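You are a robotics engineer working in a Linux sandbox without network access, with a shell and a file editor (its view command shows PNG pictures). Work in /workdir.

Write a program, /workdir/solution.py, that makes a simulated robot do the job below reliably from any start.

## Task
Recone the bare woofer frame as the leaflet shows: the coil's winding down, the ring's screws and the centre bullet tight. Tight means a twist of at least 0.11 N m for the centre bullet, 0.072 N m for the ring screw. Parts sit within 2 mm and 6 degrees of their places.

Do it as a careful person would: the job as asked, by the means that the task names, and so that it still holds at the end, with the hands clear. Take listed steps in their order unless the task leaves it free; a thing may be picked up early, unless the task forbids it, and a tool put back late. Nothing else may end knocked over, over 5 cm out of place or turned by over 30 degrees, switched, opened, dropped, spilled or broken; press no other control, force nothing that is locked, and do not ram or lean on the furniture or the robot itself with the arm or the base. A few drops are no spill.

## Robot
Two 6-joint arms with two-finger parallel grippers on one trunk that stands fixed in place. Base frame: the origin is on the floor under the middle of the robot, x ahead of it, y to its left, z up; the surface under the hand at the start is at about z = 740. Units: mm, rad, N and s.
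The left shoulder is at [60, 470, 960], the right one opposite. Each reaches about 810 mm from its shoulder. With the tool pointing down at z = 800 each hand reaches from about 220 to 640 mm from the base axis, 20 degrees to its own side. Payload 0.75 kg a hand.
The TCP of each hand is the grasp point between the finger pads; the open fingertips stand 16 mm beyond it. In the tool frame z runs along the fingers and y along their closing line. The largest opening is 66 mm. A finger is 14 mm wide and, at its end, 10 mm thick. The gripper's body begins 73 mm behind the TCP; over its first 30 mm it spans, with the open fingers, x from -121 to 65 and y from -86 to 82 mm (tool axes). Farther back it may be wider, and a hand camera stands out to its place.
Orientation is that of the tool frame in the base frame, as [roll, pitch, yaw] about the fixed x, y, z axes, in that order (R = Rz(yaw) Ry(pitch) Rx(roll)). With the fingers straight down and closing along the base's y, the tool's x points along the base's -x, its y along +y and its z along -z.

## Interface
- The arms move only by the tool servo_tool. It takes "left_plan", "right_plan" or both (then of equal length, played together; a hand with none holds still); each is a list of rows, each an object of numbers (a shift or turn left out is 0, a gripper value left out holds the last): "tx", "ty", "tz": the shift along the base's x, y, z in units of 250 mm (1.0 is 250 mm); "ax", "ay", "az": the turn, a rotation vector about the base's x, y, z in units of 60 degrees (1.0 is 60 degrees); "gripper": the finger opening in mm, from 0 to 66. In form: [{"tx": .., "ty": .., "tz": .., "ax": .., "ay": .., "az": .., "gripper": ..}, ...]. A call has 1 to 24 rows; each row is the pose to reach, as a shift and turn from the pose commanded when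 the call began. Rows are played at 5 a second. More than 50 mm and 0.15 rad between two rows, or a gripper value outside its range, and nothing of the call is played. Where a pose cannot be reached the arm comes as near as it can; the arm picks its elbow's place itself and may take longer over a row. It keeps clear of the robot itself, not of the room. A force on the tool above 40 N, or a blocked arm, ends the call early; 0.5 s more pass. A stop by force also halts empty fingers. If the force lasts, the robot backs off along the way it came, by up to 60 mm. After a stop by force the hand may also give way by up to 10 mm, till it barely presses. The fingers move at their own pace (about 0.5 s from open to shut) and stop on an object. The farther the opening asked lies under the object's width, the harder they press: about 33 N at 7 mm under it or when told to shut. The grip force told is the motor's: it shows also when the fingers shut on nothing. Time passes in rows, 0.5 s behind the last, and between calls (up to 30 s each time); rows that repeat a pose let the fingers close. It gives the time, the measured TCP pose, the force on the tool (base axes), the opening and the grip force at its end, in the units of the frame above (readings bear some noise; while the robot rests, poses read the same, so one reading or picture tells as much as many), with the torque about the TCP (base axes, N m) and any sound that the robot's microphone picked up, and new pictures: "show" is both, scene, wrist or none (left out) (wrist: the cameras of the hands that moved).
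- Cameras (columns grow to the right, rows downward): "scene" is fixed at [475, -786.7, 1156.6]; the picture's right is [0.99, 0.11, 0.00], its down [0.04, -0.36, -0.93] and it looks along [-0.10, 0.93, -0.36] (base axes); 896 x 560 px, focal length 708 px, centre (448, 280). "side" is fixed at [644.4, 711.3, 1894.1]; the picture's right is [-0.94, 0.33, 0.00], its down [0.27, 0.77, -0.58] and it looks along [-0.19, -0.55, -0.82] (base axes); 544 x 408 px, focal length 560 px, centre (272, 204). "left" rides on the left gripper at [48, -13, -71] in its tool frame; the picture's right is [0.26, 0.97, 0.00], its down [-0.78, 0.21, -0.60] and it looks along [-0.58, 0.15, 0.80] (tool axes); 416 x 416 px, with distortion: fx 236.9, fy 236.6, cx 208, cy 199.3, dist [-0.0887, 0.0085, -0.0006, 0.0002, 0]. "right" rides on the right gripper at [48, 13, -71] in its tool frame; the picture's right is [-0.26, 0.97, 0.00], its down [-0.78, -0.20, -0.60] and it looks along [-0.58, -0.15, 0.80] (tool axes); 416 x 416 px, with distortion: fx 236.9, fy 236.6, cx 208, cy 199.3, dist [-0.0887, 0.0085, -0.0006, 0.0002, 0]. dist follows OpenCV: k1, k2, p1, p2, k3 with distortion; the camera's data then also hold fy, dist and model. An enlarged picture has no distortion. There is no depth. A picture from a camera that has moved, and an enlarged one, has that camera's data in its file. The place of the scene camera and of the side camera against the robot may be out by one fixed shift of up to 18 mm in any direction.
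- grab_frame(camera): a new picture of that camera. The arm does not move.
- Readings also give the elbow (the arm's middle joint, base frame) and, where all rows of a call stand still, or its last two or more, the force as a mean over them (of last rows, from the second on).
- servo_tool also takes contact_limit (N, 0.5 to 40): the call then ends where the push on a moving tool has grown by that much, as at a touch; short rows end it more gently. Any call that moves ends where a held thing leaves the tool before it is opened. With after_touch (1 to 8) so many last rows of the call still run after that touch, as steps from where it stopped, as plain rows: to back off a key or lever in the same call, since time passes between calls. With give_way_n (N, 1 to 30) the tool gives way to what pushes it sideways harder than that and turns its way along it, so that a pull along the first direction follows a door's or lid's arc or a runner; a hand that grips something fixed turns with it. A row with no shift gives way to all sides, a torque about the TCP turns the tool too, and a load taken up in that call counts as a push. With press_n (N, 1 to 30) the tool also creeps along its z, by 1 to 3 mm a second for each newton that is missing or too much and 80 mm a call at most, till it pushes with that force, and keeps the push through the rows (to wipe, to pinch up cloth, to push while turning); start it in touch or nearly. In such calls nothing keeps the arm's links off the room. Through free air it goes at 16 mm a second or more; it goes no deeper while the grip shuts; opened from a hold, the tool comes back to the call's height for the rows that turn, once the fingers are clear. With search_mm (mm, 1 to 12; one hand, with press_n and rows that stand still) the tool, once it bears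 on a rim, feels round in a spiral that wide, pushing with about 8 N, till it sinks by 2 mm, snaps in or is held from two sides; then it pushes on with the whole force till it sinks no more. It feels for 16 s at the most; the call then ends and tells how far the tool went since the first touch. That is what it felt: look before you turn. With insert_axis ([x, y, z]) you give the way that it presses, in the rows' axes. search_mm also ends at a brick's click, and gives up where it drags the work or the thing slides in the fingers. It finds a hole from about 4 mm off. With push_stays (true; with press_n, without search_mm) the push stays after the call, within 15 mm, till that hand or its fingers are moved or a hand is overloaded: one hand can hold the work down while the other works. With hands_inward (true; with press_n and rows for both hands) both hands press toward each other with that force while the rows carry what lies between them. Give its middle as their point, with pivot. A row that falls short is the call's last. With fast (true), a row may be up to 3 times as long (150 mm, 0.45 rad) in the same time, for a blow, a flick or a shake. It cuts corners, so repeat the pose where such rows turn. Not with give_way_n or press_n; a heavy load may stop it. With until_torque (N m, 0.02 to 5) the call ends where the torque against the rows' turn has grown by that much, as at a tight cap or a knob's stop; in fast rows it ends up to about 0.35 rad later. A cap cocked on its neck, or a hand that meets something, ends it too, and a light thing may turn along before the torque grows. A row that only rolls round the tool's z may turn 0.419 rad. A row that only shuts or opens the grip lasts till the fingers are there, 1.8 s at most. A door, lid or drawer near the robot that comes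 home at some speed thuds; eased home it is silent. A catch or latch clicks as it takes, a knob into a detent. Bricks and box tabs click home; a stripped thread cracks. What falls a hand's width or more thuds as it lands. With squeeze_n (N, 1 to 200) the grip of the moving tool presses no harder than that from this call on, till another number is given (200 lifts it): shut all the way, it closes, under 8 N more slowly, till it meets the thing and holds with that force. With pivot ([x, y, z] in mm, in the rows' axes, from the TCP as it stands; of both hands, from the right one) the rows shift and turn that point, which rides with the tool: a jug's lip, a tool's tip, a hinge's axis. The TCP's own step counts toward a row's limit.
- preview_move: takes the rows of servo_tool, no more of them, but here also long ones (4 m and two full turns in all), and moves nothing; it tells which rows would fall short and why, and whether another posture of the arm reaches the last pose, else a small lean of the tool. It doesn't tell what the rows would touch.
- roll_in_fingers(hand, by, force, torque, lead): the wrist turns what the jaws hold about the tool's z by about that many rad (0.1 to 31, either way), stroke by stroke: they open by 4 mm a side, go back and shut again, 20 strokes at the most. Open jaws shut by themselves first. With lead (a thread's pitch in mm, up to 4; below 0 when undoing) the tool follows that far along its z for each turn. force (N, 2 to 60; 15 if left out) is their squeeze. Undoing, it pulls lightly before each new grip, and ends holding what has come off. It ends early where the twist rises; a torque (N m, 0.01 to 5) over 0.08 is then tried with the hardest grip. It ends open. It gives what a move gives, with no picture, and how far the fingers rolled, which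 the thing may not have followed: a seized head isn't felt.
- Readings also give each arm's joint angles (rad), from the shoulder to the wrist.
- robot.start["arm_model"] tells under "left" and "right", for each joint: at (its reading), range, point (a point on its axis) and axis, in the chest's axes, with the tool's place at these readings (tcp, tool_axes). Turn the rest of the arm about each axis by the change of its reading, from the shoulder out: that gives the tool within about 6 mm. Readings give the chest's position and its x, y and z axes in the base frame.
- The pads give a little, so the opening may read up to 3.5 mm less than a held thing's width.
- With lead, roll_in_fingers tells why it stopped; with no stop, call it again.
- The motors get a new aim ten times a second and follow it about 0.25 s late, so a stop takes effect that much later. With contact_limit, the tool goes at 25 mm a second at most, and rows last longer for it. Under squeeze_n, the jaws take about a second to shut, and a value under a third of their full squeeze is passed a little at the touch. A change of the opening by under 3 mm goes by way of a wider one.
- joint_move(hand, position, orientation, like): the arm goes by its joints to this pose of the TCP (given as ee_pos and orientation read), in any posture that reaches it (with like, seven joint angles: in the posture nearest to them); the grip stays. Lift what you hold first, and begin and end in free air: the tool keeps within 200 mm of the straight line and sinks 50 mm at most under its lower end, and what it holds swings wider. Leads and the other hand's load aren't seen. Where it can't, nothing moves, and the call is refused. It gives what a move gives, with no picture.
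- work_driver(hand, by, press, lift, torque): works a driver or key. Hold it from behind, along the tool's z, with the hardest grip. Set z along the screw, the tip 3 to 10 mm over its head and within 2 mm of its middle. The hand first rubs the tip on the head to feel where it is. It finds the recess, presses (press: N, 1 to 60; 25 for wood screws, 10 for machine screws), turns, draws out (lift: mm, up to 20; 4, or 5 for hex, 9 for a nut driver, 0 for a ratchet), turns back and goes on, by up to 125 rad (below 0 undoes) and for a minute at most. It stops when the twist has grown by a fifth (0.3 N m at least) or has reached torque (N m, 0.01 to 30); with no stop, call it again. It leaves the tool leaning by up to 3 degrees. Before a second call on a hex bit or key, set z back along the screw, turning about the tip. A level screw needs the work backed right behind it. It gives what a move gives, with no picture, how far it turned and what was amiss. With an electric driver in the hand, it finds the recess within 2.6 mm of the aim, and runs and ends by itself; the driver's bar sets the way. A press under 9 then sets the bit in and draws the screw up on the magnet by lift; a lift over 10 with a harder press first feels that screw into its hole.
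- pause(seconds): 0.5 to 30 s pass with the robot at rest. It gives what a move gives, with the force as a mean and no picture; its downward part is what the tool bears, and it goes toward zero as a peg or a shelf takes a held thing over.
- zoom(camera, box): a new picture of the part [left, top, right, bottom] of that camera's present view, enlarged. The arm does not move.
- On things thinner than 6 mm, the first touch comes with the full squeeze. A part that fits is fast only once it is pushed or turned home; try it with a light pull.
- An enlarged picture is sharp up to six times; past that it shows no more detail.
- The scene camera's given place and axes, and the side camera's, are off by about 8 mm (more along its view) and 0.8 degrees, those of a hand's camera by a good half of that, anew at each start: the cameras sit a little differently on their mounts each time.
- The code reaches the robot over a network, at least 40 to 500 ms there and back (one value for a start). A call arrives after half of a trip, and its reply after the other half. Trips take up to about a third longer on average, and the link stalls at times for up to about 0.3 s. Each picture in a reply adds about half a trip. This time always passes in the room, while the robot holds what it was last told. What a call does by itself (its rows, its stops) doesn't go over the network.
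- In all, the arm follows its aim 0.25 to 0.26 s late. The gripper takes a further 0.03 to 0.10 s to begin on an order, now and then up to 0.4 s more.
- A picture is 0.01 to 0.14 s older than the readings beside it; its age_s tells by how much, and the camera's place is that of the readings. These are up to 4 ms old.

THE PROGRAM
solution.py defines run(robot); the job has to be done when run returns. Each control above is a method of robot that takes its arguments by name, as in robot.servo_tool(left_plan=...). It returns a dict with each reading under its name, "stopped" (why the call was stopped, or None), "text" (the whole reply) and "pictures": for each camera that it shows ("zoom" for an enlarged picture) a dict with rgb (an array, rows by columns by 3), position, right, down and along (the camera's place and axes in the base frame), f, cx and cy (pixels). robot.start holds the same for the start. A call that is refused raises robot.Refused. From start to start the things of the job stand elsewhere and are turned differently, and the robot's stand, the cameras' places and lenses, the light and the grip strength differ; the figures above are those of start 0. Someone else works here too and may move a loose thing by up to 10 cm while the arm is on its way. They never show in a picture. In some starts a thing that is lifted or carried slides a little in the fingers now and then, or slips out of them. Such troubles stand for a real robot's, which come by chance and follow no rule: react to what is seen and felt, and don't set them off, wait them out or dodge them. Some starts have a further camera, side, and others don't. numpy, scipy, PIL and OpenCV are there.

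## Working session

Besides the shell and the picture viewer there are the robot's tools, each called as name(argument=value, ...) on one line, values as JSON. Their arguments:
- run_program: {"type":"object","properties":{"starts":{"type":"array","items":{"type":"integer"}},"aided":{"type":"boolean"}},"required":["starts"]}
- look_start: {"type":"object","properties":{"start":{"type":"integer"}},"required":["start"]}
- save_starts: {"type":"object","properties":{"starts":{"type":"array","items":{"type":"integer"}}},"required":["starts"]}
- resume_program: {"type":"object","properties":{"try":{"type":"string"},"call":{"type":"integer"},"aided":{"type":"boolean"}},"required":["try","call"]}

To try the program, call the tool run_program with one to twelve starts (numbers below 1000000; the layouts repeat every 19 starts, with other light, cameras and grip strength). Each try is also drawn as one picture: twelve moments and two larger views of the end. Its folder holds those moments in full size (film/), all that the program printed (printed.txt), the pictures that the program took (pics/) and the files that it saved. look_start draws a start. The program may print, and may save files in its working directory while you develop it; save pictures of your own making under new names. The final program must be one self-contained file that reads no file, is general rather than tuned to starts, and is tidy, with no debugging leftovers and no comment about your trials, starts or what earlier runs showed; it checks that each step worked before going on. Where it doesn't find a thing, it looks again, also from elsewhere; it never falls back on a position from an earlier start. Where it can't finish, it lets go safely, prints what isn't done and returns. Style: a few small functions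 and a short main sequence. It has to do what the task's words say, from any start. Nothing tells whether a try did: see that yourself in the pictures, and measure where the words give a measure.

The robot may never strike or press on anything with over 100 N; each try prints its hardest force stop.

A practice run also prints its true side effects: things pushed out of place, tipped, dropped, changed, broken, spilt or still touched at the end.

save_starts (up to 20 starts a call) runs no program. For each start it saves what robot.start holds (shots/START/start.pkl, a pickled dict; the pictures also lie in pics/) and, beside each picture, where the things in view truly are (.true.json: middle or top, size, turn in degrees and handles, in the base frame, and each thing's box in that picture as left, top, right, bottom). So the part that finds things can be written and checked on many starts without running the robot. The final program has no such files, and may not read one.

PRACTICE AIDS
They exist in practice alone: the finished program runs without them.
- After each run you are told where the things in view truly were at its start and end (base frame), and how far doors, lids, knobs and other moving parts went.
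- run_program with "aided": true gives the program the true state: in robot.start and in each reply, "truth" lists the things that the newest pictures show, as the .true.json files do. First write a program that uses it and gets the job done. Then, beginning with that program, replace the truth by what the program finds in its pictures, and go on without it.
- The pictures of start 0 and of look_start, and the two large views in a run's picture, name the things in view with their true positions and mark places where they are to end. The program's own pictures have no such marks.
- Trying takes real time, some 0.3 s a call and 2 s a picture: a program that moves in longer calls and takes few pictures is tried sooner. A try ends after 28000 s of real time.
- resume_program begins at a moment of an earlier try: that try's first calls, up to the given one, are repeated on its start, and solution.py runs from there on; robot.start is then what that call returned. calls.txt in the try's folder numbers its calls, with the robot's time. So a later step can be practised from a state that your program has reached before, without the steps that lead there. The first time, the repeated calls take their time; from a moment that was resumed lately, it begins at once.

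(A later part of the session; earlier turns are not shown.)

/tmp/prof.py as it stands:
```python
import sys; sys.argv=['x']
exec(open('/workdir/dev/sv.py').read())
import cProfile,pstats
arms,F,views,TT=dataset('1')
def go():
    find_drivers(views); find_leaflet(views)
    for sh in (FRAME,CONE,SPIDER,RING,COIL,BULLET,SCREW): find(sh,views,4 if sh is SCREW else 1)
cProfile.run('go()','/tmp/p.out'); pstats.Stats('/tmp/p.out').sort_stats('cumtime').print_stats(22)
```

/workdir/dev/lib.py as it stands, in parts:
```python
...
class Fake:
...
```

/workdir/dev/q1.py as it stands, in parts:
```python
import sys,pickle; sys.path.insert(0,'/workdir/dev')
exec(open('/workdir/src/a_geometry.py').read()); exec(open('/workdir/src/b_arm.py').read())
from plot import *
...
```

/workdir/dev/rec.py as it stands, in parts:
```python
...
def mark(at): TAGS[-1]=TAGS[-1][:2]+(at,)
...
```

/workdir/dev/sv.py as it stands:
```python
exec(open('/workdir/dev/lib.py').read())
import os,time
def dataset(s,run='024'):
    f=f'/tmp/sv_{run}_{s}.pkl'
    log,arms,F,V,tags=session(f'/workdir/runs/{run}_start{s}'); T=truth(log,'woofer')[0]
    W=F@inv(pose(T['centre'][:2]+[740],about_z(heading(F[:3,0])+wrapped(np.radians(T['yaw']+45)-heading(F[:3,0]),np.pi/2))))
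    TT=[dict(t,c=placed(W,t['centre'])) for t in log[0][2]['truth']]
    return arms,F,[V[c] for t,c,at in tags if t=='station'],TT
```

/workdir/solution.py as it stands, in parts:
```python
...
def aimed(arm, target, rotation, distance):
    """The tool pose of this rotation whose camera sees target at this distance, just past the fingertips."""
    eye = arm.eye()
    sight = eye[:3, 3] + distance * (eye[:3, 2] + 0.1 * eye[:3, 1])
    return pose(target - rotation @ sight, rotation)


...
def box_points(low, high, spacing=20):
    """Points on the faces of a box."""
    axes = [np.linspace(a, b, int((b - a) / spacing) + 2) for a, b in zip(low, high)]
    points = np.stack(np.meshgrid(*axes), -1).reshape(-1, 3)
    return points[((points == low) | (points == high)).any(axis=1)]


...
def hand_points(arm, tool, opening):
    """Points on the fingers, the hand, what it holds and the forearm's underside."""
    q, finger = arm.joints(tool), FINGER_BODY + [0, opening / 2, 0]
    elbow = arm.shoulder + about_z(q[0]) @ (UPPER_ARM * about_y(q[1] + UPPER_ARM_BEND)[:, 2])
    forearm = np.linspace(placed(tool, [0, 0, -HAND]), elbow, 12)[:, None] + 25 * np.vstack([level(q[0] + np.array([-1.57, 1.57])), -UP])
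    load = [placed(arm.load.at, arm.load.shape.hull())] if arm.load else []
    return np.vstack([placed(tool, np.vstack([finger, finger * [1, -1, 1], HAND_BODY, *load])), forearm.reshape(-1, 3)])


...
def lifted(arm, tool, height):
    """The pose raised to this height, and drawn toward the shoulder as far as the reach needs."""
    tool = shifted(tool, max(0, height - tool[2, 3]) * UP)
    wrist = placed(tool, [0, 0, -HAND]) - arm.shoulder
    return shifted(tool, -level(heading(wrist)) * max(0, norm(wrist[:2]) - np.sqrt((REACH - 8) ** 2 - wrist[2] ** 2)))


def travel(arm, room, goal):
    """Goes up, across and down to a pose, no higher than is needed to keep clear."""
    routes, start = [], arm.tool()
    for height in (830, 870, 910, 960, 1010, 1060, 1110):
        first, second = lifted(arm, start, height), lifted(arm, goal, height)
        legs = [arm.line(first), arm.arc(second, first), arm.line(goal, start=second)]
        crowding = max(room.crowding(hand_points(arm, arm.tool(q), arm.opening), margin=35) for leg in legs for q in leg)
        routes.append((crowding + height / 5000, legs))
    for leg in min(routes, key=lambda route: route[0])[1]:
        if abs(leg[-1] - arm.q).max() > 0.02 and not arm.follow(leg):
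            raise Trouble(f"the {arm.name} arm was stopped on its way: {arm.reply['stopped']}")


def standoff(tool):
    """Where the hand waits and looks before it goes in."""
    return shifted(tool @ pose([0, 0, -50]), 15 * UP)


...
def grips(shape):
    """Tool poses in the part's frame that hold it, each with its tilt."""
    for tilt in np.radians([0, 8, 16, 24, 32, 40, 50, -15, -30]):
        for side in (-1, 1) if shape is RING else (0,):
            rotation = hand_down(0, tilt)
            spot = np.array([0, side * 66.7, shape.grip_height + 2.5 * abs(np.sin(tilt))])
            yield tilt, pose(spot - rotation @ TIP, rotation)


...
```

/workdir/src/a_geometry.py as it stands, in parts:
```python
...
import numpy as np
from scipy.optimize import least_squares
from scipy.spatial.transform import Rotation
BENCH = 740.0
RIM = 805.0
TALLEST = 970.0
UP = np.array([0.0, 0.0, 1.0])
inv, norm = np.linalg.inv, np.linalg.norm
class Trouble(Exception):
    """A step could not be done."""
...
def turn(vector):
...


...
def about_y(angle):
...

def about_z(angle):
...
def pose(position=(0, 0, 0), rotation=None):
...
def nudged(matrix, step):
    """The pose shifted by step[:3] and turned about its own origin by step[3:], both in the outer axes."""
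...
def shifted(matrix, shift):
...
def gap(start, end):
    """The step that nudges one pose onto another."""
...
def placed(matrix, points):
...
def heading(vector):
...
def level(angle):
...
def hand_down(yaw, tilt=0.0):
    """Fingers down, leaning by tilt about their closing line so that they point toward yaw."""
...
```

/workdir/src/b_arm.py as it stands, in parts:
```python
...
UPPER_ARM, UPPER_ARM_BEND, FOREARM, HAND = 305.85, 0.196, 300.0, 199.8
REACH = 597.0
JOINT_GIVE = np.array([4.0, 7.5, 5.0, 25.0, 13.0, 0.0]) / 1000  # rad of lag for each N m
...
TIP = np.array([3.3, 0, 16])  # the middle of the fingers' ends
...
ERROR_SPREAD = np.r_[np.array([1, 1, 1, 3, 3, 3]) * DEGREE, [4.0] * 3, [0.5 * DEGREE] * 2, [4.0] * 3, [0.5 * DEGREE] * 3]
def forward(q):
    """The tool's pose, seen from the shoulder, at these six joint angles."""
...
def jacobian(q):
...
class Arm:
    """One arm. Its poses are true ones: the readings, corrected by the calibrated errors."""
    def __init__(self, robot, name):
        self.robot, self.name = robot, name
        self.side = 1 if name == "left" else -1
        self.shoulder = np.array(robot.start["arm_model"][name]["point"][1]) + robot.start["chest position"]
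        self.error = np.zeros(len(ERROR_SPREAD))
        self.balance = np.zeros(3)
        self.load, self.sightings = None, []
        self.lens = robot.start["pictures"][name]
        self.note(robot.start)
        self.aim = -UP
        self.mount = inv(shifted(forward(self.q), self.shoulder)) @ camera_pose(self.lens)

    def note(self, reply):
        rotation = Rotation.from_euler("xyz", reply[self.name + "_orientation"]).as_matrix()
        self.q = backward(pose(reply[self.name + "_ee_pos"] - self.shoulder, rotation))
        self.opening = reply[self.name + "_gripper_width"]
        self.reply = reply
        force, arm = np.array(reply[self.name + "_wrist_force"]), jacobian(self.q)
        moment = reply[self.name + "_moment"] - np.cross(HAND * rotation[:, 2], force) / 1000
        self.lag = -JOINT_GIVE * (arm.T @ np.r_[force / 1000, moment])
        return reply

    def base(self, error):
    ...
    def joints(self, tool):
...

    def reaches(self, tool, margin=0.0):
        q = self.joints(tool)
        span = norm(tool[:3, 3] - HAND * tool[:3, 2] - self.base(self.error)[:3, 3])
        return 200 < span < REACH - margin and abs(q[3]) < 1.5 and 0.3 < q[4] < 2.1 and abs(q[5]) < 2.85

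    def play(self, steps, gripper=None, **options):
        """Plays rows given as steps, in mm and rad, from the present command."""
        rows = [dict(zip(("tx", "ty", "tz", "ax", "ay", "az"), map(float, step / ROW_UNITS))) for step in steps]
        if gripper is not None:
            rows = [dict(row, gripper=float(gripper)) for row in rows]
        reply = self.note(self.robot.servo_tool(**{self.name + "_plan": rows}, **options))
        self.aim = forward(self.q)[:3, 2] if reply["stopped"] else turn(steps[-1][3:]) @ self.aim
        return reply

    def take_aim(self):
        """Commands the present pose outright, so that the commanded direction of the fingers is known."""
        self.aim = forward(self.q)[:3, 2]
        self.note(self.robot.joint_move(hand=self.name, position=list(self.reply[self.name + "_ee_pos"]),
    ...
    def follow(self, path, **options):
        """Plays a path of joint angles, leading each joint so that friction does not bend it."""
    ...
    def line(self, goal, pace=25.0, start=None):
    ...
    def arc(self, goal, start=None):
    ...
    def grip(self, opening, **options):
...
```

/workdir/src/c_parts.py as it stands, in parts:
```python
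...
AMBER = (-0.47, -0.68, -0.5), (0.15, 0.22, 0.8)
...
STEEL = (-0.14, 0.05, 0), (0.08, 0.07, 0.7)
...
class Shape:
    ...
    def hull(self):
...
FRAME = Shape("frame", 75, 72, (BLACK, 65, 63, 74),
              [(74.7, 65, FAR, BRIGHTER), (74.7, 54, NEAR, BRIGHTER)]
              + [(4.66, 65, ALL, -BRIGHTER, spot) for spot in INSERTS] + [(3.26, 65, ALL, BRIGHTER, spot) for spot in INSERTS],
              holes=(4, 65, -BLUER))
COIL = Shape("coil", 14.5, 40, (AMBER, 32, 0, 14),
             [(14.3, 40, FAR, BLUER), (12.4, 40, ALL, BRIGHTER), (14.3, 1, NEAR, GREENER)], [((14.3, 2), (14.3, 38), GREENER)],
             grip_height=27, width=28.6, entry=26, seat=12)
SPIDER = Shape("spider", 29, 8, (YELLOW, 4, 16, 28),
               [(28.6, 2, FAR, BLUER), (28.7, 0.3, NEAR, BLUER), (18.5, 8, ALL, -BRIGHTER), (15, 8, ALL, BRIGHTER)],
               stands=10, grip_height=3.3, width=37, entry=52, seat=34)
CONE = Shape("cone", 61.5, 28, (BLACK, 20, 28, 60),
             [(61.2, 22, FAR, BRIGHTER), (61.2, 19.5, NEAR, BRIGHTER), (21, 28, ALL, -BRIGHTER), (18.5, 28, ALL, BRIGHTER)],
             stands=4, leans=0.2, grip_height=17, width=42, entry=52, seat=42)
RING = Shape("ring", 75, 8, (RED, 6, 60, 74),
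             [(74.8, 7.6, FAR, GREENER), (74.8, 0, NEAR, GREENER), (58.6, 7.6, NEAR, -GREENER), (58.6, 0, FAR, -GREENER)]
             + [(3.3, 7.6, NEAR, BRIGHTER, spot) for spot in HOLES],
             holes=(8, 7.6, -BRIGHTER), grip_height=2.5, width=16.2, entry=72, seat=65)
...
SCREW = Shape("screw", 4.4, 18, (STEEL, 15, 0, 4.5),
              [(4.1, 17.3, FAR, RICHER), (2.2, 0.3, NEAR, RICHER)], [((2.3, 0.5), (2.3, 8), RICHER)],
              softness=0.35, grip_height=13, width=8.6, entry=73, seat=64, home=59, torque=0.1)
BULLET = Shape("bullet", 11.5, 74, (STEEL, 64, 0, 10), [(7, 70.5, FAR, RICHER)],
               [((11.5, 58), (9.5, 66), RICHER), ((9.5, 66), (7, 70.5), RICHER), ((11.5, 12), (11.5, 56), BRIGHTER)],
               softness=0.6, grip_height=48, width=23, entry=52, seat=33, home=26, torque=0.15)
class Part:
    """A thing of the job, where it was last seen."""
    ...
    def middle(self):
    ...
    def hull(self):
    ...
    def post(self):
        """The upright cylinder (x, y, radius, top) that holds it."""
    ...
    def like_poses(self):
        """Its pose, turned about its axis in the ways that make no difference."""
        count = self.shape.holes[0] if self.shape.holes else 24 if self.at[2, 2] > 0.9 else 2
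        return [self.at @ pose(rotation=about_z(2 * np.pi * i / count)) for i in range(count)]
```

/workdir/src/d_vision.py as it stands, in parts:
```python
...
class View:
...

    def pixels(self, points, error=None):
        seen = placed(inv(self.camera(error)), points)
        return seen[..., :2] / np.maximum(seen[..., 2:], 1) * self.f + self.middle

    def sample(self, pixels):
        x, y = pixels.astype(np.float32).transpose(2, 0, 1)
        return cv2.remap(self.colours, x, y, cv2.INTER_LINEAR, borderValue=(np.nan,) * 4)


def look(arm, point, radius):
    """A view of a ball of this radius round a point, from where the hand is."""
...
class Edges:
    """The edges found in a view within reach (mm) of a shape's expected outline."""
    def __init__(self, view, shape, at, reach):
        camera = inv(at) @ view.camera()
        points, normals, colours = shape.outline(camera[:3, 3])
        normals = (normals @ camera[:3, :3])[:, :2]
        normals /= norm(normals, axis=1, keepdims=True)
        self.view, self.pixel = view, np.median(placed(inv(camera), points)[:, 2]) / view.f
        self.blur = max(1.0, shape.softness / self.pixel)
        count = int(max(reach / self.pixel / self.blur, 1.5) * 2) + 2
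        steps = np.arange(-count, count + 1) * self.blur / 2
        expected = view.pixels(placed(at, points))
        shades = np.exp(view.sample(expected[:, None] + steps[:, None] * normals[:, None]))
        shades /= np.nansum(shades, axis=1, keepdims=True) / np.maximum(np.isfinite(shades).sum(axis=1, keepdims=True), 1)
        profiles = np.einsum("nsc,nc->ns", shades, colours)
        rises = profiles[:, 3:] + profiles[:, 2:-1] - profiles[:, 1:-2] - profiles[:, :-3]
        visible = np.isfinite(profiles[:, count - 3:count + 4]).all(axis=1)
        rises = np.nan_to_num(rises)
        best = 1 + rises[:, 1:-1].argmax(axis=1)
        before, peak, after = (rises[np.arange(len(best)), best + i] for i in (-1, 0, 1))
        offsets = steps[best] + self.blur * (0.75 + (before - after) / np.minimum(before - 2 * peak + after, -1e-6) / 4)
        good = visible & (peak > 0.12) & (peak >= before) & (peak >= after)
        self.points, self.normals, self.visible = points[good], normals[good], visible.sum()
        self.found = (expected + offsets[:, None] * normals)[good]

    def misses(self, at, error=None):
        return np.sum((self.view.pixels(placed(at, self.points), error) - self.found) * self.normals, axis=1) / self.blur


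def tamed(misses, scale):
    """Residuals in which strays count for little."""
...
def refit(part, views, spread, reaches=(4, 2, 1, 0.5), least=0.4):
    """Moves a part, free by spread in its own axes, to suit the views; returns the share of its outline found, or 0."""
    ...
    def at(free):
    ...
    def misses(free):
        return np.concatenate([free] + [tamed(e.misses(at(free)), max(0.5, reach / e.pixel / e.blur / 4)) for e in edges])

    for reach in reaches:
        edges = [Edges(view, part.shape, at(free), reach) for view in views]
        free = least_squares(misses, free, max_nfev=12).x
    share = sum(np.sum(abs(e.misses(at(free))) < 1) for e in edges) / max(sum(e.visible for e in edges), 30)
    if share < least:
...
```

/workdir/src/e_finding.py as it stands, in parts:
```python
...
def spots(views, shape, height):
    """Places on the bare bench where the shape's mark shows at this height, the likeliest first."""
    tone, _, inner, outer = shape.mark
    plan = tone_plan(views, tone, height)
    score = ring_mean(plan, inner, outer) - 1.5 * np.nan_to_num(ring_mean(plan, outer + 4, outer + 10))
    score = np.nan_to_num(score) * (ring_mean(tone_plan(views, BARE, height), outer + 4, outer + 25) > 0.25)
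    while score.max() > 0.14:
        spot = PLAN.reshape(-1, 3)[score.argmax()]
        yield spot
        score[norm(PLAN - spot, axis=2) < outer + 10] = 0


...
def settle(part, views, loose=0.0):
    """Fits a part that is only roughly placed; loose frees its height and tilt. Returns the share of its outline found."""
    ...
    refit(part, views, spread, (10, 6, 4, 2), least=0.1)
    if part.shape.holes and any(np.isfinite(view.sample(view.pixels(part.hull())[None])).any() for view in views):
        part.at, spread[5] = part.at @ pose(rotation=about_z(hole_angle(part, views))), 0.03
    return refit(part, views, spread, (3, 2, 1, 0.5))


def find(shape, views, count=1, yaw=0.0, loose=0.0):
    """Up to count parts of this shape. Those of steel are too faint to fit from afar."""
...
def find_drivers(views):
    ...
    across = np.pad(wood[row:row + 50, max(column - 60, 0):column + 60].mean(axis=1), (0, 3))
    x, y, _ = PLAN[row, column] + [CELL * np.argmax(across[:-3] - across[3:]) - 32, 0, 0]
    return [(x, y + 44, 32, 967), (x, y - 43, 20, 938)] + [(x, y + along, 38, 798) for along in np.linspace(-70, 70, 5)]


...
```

```bash
cd /workdir; python3 - <<'E'
import re
p='src/d_vision.py'; s=open(p).read()
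s=s.replace('''    def pixels(self, points, error=None):
        seen = placed(inv(self.camera(error)), points)
''','''    def pixels(self, points, camera=None):
        seen = placed(inv(self.camera() if camera is None else camera), points)
''')
s=s.replace('''        camera = inv(at) @ view.camera()
        points,''','''        self.view, self.camera = view, view.camera()
        camera = inv(at) @ self.camera
        points,''')
s=s.replace('''        self.view, self.pixel = view, np.median(placed(inv(camera), points)[:, 2]) / view.f
''','''        self.pixel = max(np.median(placed(inv(camera), points)[:, 2]), 20) / view.f
''')
s=s.replace('''    def misses(self, at, error=None):
        return np.sum((self.view.pixels(placed(at, self.points), error) - self.found) * self.normals, axis=1) / self.blur
''','''    def misses(self, at, error=None):
        pixels = self.view.pixels(placed(at, self.points), self.camera if error is None else self.view.camera(error))
        return np.sum((pixels - self.found) * self.normals, axis=1) / self.blur
''')
s=s.replace('''        return np.concatenate([free] + [tamed(e.misses(at(free)), max(0.5, reach / e.pixel / e.blur / 4)) for e in edges])

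    for reach in reaches:
        edges = [Edges(view, part.shape, at(free), reach) for view in views]
        free = least_squares(misses, free, max_nfev=12).x
''','''        tried = at(free)
        return np.concatenate([free] + [tamed(e.misses(tried), max(0.5, reach / e.pixel / e.blur / 4)) for e in edges])

    views = [view for view in views if view.shows(part)]
    for reach in reaches:
        edges = [Edges(view, part.shape, at(free), reach) for view in views]
        free = least_squares(misses, free, max_nfev=8, ftol=1e-3).x
''')
s=s.replace('''    def sample(self, pixels):''','''    def shows(self, part):
        pixels = self.pixels(part.hull())
        return (pixels.max(axis=0) > 0).all() and (pixels.min(axis=0) < len(self.rgb)).all()

    def sample(self, pixels):''')
open(p,'w').write(s)
p='src/e_finding.py'; s=open(p).read()
s=s.replace("    if part.shape.holes and any(np.isfinite(view.sample(view.pixels(part.hull())[None])).any() for view in views):\n","    if part.shape.holes:\n")
s=s.replace("- 32, 0, 0]","- 42, 0, 0]")
open(p,'w').write(s)
E
python3 /tmp/prof.py | cut -c1-150 | tail -28 | head -14
cat > dev/q25.py <<'E'
exec(open('/workdir/dev/sv.py').read())
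for s in sys.argv[1:]:
    arms,F,views,TT=dataset(s); t=[t for t in TT if 'coil' in t['name']][0]; o=s
    for mark in((AMBER,39,11,15),(AMBER,32,0,14),(AMBER,25,0,12)):
        COIL.mark=mark; S=[(round(float(norm(p[:2]-t['c'][:2])),1)) for p,_ in zip(spots(views,COIL,mark[1]),range(3))]
        o+=f' | {S}'
    p=Part(COIL,pose(np.r_[t['c'][:2]+[2,2],740])); q=settle(p,views); p2=Part(COIL,pose(np.r_[t['c'][:2],740])); q2=refit(p2,views,[4,4,0,0,0,0],(2,1,.5),least=0)
    print(o,'settle',round(q,2),(p.middle()-t['c']).round(1),round(q2,2),(p2.middle()-t['c']).round(1))
E
python3 dev/q25.py 0 1 2 3 4 5 6 8 11 14 15 17
```

```text
   Ordered by: cumulative time
   List reduced from 320 to 22 due to restriction <22>

   ncalls  tottime  percall  cumtime  percall filename:lineno(function)
        1    0.001    0.001    8.583    8.583 {built-in method builtins.exec}
        1    0.000    0.000    8.582    8.582 <string>:1(<module>)
        1    0.000    0.000    8.582    8.582 /tmp/prof.py:5(go)
        7    0.001    0.000    8.209    1.173 /workdir/src/e_finding.py:69(find)
       28    0.102    0.004    5.899    0.211 /workdir/src/e_finding.py:37(spots)
       16    1.657    0.104    3.331    0.208 /workdir/src/e_finding.py:14(tone_plan)
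       21    0.045    0.002    2.602    0.124 /workdir/src/e_finding.py:27(ring_mean)
       63    0.004    0.000    2.504    0.040 /workdir/src/e_finding.py:32(<genexpr>)
       42    2.491    0.059    2.491    0.059 {filter2D}
        5    0.000    0.000    2.306    0.461 /workdir/src/e_finding.py:59(settle)
0 | [1.6] | [2.9] | [17.8] settle 1.0 [ 2.7 -0.8  0. ] 1.0 [ 2.8 -0.8  0. ]
1 | [2.1] | [2.1] | [] settle 0.93 [-0.9 -0.8  0. ] 0.93 [-0.9 -0.8  0. ]
2 | [1.7] | [] | [11.7] settle 0.97 [-0.9  0.5  0. ] 0.97 [-0.9  0.5  0. ]
3 | [0.8] | [0.7] | [14.3] settle 0.98 [ 0.4 -0.2  0. ] 0.98 [ 0.4 -0.2  0. ]
4 | [2.8] | [] | [] settle 0.81 [-2.3 -1.2  0. ] 0.81 [-2.3 -1.2  0. ]
5 | [0.4] | [17.1] | [12.4] settle 0.97 [ 0.1 -0.4  0. ] 0.96 [ 0.1 -0.4  0. ]
6 | [0.4] | [] | [] settle 0.98 [ 0.5 -0.9  0. ] 0.98 [ 0.5 -0.9  0. ]
8 | [1.2] | [] | [] settle 0.86 [-1.4  0.8  0. ] 0.85 [-1.3  0.8  0. ]
11 | [1.2] | [] | [14.4] settle 0.85 [0.2 0.5 0. ] 0.85 [0.2 0.5 0. ]
14 | [0.3] | [1.2] | [] settle 0.87 [0.1 0.1 0. ] 0.87 [0.1 0.1 0. ]
15 | [1.1] | [] | [] settle 0.82 [ 0.5 -0.1  0. ] 0.81 [ 0.5 -0.1  0. ]
17 | [1.2] | [] | [] settle 0.98 [-0.7  0.6  0. ] 0.98 [-0.7  0.6  0. ]
```

```bash
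cd /workdir; python3 - <<'E'
p='src/c_parts.py'; s=open(p).read()
s=s.replace("(AMBER, 32, 0, 14)","(AMBER, 39, 11, 15)")
s=s.replace("else 24 if self.at[2, 2] > 0.9 else 2","else 36 if self.at[2, 2] > 0.9 else 2")
open(p,'w').write(s)
p='src/e_finding.py'; s=open(p).read()
s=s.replace("    while score.max() > 0.14:","    while score.max() > (0.17 if tone is STEEL else 0.08):")
open(p,'w').write(s)
p='src/b_arm.py'; s=open(p).read()
s=s.replace('''        self.aim = forward(self.q)[:3, 2] if reply["stopped"] else turn(steps[-1][3:]) @ self.aim
        return reply
''','''        self.aim = forward(self.q)[:3, 2] if reply["stopped"] else turn(steps[-1][3:]) @ self.aim
        if self.load and self.opening < 0.35 * self.load.shape.width:
            lost, self.load = self.load, None
            raise Trouble(f"the {lost.shape.name} slipped out of the fingers")
        return reply
''')
s=s.replace('''        self.reply = reply
        force, arm = np.array(reply[self.name + "_wrist_force"]), jacobian(self.q)
        moment = reply[self.name + "_moment"] - np.cross(HAND * rotation[:, 2], force) / 1000
        self.lag = -JOINT_GIVE * (arm.T @ np.r_[force / 1000, moment])
''','''        self.reply, self.force = reply, np.array(reply[self.name + "_wrist_force"])
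        moment = reply[self.name + "_moment"] - np.cross(HAND * rotation[:, 2], self.force) / 1000
        self.lag = -JOINT_GIVE * (jacobian(self.q).T @ np.r_[self.force / 1000, moment])
''')
s=s.replace('''    def reaches(self, tool, margin=0.0):
        q = self.joints(tool)
        span = norm(tool[:3, 3] - HAND * tool[:3, 2] - self.base(self.error)[:3, 3])
        return 200 < span < REACH - margin and abs(q[3]) < 1.5 and 0.3 < q[4] < 2.1 and abs(q[5]) < 2.85
''','''    def span(self, tool):
        """How far the wrist is from the shoulder at this pose."""
        return norm(tool[:3, 3] - HAND * tool[:3, 2] - self.shoulder - self.error[6:9])

    def awkwardness(self, tool):
        """Small where the arm is at ease in this pose, and infinite where it is out of reach."""
        if not 200 < self.span(tool) < REACH:
            return np.inf
        q = self.joints(tool)
        if abs(q[3]) > 1.6 or not 0.3 < q[4] < 2.1 or abs(q[5]) > 2.85:
            return np.inf
        return 0.03 * abs(q[3]) + 0.015 * abs(q[5]) + 0.3 * max(0, (self.span(tool) - 555) / 30) ** 2
''')
open(p,'w').write(s)
E
cat > src/f_planning.py <<'E'


# ---------------------------------------------------------------- keeping clear

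def box_points(low, high, spacing=20):
    """Points on the faces of a box."""
    axes = [np.linspace(a, b, int((b - a) / spacing) + 2) for a, b in zip(low, high)]
    points = np.stack(np.meshgrid(*axes), -1).reshape(-1, 3)
    return points[((points == low) | (points == high)).any(axis=1)]


HAND_BODY = np.vstack([box_points(*box) for box in (
    ((-47, -86, -108), (37, 86, -73)), ((35, -28, -95), (65, 28, -66)),
    ((-132, -30, -165), (-40, 30, -95)), ((-35, -30, -225), (30, 30, -108)))])
FINGER_BODY = np.vstack([np.linspace([x0, y0, 16], [x1, y1, -52], 9) for x0, x1 in ((-2, -30), (9, 40)) for y0, y1 in ((0, 0), (5, 28))])


def hand_points(arm, tool, opening):
    """Points on the fingers, the hand, what it holds and the forearm's underside."""
    q, finger = arm.joints(tool), FINGER_BODY + [0, opening / 2, 0]
    elbow = arm.shoulder + about_z(q[0]) @ (UPPER_ARM * about_y(q[1] + UPPER_ARM_BEND)[:, 2])
    forearm = np.linspace(placed(tool, [0, 0, -HAND]), elbow, 12)[:, None] + 25 * np.vstack([level(q[0] + np.array([-1.57, 1.57])), -UP])
    load = [arm.load.hull()] if arm.load else []
    return np.vstack([placed(tool, np.vstack([finger, finger * [1, -1, 1], HAND_BODY, *load])), forearm.reshape(-1, 3)])


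class Room:
    """The arms and what stands before them: the woofer, loose parts, fixtures as upright cylinders and the leaflet."""

    def __init__(self, robot):
        self.arms = [Arm(robot, "left"), Arm(robot, "right")]
        self.woofer, self.parts, self.refuted = None, [], []
        self.wanted = [COIL, SPIDER, CONE, RING, SCREW, SCREW, SCREW, SCREW, BULLET]
        self.fixtures, self.leaflet = [(0, 0, 2000, TALLEST)], ([0], [900])

    def other(self, arm):
        return self.arms[arm is self.arms[0]]

    def posts(self, skip=()):
        return np.array(self.fixtures + [part.post() for part in self.parts + [self.woofer] if part and part not in skip])

    def crowding(self, points, posts, margin=20.0):
        """0 where the points keep the margin from the posts, the robot's stand and the leaflet; 1 or more where they touch."""
        (x, y, z), posts = points.T, posts.T[:, :, None]
        gaps = np.vstack([np.maximum(np.hypot(x - posts[0], y - posts[1]) - posts[2], z - posts[3]),
                          np.maximum(x - 225, z - 850),
                          np.maximum(0.87 * (np.interp(y, *self.leaflet) + 0.55 * (z - BENCH) - x), z - 1010)])
        return np.sum(np.maximum(1 - gaps.min(axis=1) / margin, 0) ** 3)


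def lifted(arm, tool, height):
    """The pose raised to this height, and drawn toward the shoulder as far as the reach needs."""
    tool = shifted(tool, max(0, height - tool[2, 3]) * UP)
    wrist = placed(tool, [0, 0, -HAND]) - arm.shoulder
    return shifted(tool, -level(heading(wrist)) * max(0, norm(wrist[:2]) - np.sqrt((REACH - 18) ** 2 - wrist[2] ** 2)))


def route(arm, room, goal):
    """The legs that lead up, across and down to a pose, no higher than is needed to keep clear."""
    routes, start, posts = [], arm.tool(), room.posts()
    for height in (830, 870, 910, 960, 1010, 1060, 1110):
        first, second = lifted(arm, start, height), lifted(arm, goal, height)
        legs = [arm.line(first), arm.arc(second, first), arm.line(goal, start=second)]
        crowding = [room.crowding(hand_points(arm, arm.tool(q), arm.opening), posts, 35) for leg in legs for q in leg]
        routes.append((max(crowding) + height / 5000, legs))
        if max(crowding) <= max(crowding[0], crowding[-1]):
            break
    return min(routes, key=lambda option: option[0])[1]


def go(arm, room, goal):
    for _ in range(3):
        if all(abs(leg[-1] - arm.q).max() < 0.02 or arm.follow(leg) for leg in route(arm, room, goal)):
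            return
    raise Trouble(f"the {arm.name} arm was stopped on its way: {arm.reply['stopped']}")


def aimed(arm, target, rotation, distance):
    """The tool pose of this rotation whose camera sees target at this distance, just past the fingertips."""
    eye = arm.eye()
    sight = eye[:3, 3] + distance * (eye[:3, 2] + 0.1 * eye[:3, 1])
    return pose(target - rotation @ sight, rotation)


def rest(arm, room):
    """Takes an arm out of the way, to where its camera watches the middle of the bench."""
    if not arm.resting:
        arm.grip(66)
        go(arm, room, aimed(arm, np.array([370, 0, RIM]), hand_down(-1.44 * arm.side, 0.28), 577))
        arm.resting = True


def travel(arm, room, goal):
    rest(room.other(arm), room)
    arm.resting = False
    go(arm, room, goal)


# ---------------------------------------------------------------- choosing grips

def standoff(tool):
    """Where the hand waits and looks before it goes in."""
    return shifted(tool @ pose([0, 0, -50]), 15 * UP)


def easiest(arm, room, part, grip, posts):
    """Of the part's like poses, the one that suits a grip best, with its cost: 1 or more where the hand touches something."""
    best = np.inf, part.at
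    for cost, at in sorted(((arm.awkwardness(at @ grip), at) for at in part.like_poses()), key=lambda option: option[0]):
        tool = at @ grip
        if cost < best[0] and arm.span(standoff(tool)) < REACH:
            passing = [tool] + [lifted(arm, standoff(tool), height) for height in (0, 900, 960, 1020)]
            cost += room.crowding(np.vstack([hand_points(arm, there, part.shape.width + 14) for there in passing]), posts)
            best = min(best, (cost, at), key=lambda option: option[0])
    return best


def grips(shape):
    """Tool poses in the part's frame that hold it, each with its tilt."""
    for tilt in np.radians([0, 8, 16, 24, 32, 40, 50, 60, -15, -30]):
        for side in (-1, 1) if shape is RING else (0,):
            rotation = hand_down(0, tilt)
            spot = np.array([0, side * 66.7, shape.grip_height + 2.5 * abs(np.sin(tilt))])
            yield tilt, pose(rotation=about_z(np.pi / 8)) @ pose(spot - rotation @ TIP, rotation)


def plan(room, parts, places):
    """Pairs the parts with the places. Of the easiest pair, returns the arm, the part, the grip and the place."""
    shape, ways = parts[0].shape, [(arm, *grip) for arm in room.arms for grip in grips(parts[0].shape)]
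    picks = [[easiest(arm, room, part, grip, room.posts([part])) for arm, _, grip in ways] for part in parts]
    posts = room.posts(parts + [room.woofer])
    sets = [[easiest(arm, room, Part(shape, room.woofer.at @ place), grip, posts)[0] for arm, _, grip in ways] for place in places]
    costs = np.array([[cost for cost, _ in row] for row in picks])[:, None] + sets + [0.4 * abs(tilt) for _, tilt, _ in ways]
    pairs = zip(*linear_sum_assignment(np.minimum(costs.min(axis=2), 10)))
    row, column = min(pairs, key=lambda pair: costs[pair].min())
    way = costs[row, column].argmin()
    if costs[row, column, way] > 2:
        raise Trouble(f"no arm can take the {shape.name} to its place")
    parts[row].at = picks[row][way][1]
    return ways[way][0], parts[row], ways[way][2], places[column]
E
cat > src/g_calibrate.py <<'E'


# ---------------------------------------------------------------- calibration

def viewpoints(arm, room, count, distances):
    """Clear poses that look at the woofer and differ as much as they can in the arm's joint angles."""
    chance, options, posts = np.random.default_rng(0), [], room.posts()
    target = placed(room.woofer.at, 65 * UP)
    for _ in range(4000):
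        yaw, lean = heading(target - arm.shoulder) + chance.uniform(-2.6, 2.6), chance.uniform(-0.65, 0.65, 2)
        tool = aimed(arm, target, turn([*lean, 0]) @ hand_down(yaw), chance.uniform(*distances))
        if (tool @ arm.eye())[2, 2] < -0.62 and tool[0, 3] > 200 and arm.awkwardness(tool) < 0.3:
            options += [tool] * bool(room.crowding(hand_points(arm, tool, 66), posts, 25) == 0)
        if len(options) > 120:
            break
    angles, chosen = np.array([arm.joints(tool) for tool in options]).reshape(-1, 6) * [2, 2, 2, 1, 1.5, 1], [0]
    while len(chosen) < min(count, len(options)):
        chosen.append(np.argmax(norm(angles[:, None] - angles[chosen], axis=2).min(axis=1)))
    return [options[i] for i in sorted(chosen, key=lambda i: angles[i, 5])] if options else []


def adjust(room, scales):
    """Sets the arms' errors so that all their sightings show one level frame, and puts the woofer there."""
    def unpack(free):
        return free[:-3].reshape(2, -1) * ERROR_SPREAD, nudged(room.woofer.at, np.r_[free[-3:-1] * 30, 0, 0, 0, free[-1] * 0.2])

    def misses(free, scale):
        errors, at = unpack(free)
        return np.concatenate([free] + [tamed(edges.misses(at, error), scale)
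                                        for arm, error in zip(room.arms, errors) for edges in arm.sightings])

    free = np.r_[np.ravel([arm.error / ERROR_SPREAD for arm in room.arms]), 0, 0, 0]
    for scale in scales:
        free = least_squares(misses, free, args=(scale,), max_nfev=4).x
    errors, room.woofer.at = unpack(free)
    for arm, error in zip(room.arms, errors):
        arm.error = error


def sight(arm, room):
    """Adds a sighting of the bare frame from where the hand is."""
    frame, known = Part(FRAME, room.woofer.at), len(arm.sightings) > 1
    view = look(arm, placed(frame.at, 60 * UP), 95 if known else 150)
    if not known or settle(frame, [view], 0.05) < 0.7:
        frame, = find(FRAME, [view], yaw=heading(frame.at[:3, 0]), loose=0.1) or [frame]
    if refit(frame, [view], [1, 1, 2, 0.02, 0.02, 0.02], (1, 0.5), least=0.6):
        arm.sightings.append(Edges(view, FRAME, frame.at, 0.5))
        if norm(gap(frame.at, room.woofer.at)[:2]) > 4:
            adjust(room, (20, 2))


def calibrate(room, count, distances):
    """Shows the frame to each hand's camera from many postures and from its rest, and fits the arms' errors to that."""
    for arm in room.arms:
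        for tool in viewpoints(arm, room, count, distances):
            travel(arm, room, tool)
            sight(arm, room)
        rest(arm, room)
        sight(arm, room)
    adjust(room, (20, 2, 0.7))
    for arm in room.arms:
        agreeing = [np.median(abs(edges.misses(room.woofer.at, arm.error))) < 0.7 for edges in arm.sightings]
        if sum(agreeing) < max(5, 0.75 * len(agreeing)):
            raise Trouble(f"the {arm.name} camera's views of the frame do not agree")
E
sed -i 's/^from scipy.optimize import least_squares/from scipy.optimize import least_squares, linear_sum_assignment/' src/a_geometry.py
sed -i 's/        self.load, self.sightings = None, \[\]/        self.load, self.sightings, self.resting = None, [], False/' src/b_arm.py
cat > dev/q26.py <<'E'
# replay the calibration views of run 024 through the new sight()
exec(open('/workdir/dev/lib.py').read())
import time
for s in sys.argv[1:]:
    run=f'/workdir/runs/024_start{s}'; log,P=load(run); R=Fake(log); room=Room(R); tags=pickle.load(open(run+'/tags.pkl','rb')); P={p['call']:p for p in P}
    err,F=pickle.load(open(run+'/cal.pkl','rb')); A={a.name:a for a in room.arms}; t0=time.time(); o=s
    def cue(c): p=P[c]; R.next=p; a=A[p['cam']]; a.note(p['read']); return a
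    room.woofer=Part(FRAME,nudged(F,[15,-20,0,0,0,.2])); n=0
    for t,c,at in tags:
        if 'frame' in t:
            a=cue(c); k=len(a.sightings); sight(a,room); n+=1
            if len(a.sightings)==k: o+=f' miss({t[:4]} {t[-4:]})'
    adjust(room,(20,2,.7))
    print(o,n,[np.round([np.median(abs(e.misses(room.woofer.at,a.error))) for e in a.sightings],1).max() for a in room.arms],gap(F,room.woofer.at)[[0,1,5]],[np.degrees(a.error-e)[:6].round(1).tolist() for a,e in zip(room.arms,err)],round(time.time()-t0))
E
python3 dev/q26.py 1 2 3 4 & python3 dev/q26.py 5 6 8 11; wait
```

```text
1 miss(low  0.75) 36 [np.float64(0.5), np.float64(0.5)] [-0.13  0.01  0.  ] [[-0.0, 0.0, -0.0, -0.0, 0.0, -0.0], [0.0, 0.0, -0.0, -0.0, 0.0, 0.0]] 31
2 36 [np.float64(0.5), np.float64(0.7)] [0.12 0.02 0.  ] [[0.0, 0.0, -0.0, 0.0, -0.0, -0.0], [-0.0, 0.0, -0.0, -0.0, 0.0, -0.0]] 29
3 miss(high 0.32) 36 [np.float64(0.6), np.float64(0.5)] [-0.03  0.01 -0.  ] [[-0.0, 0.0, -0.0, -0.0, 0.0, -0.0], [0.0, -0.0, -0.0, 0.0, 0.0, 0.0]] 29
4 miss(high 0.30) 36 [np.float64(1.1), np.float64(0.6)] [ 0.02  0.03 -0.  ] [[0.0, -0.0, 0.0, -0.0, -0.0, 0.0], [-0.0, -0.0, 0.0, 0.0, -0.0, -0.0]] 28
5 miss(low  0.79) 36 [np.float64(0.7), np.float64(0.5)] [ 0.1   0.02 -0.  ] [[0.0, 0.0, -0.0, 0.0, 0.0, 0.0], [-0.0, -0.0, 0.0, -0.0, -0.0, 0.0]] 30
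6 36 [np.float64(0.3), np.float64(0.6)] [ 0.09 -0.02 -0.  ] [[0.0, 0.0, 0.0, -0.0, -0.0, 0.0], [-0.0, -0.0, -0.0, 0.0, 0.0, 0.0]] 29
8 36 [np.float64(0.5), np.float64(0.6)] [-0.11  0.05 -0.  ] [[-0.0, 0.0, -0.0, 0.0, 0.0, 0.0], [0.0, 0.1, -0.0, 0.0, 0.0, 0.0]] 35
11 36 [np.float64(0.4), np.float64(0.5)] [-0.02 -0.01  0.  ] [[0.0, 0.0, -0.0, 0.0, 0.0, -0.0], [0.0, 0.0, -0.0, -0.0, 0.0, 0.0]] 31
```

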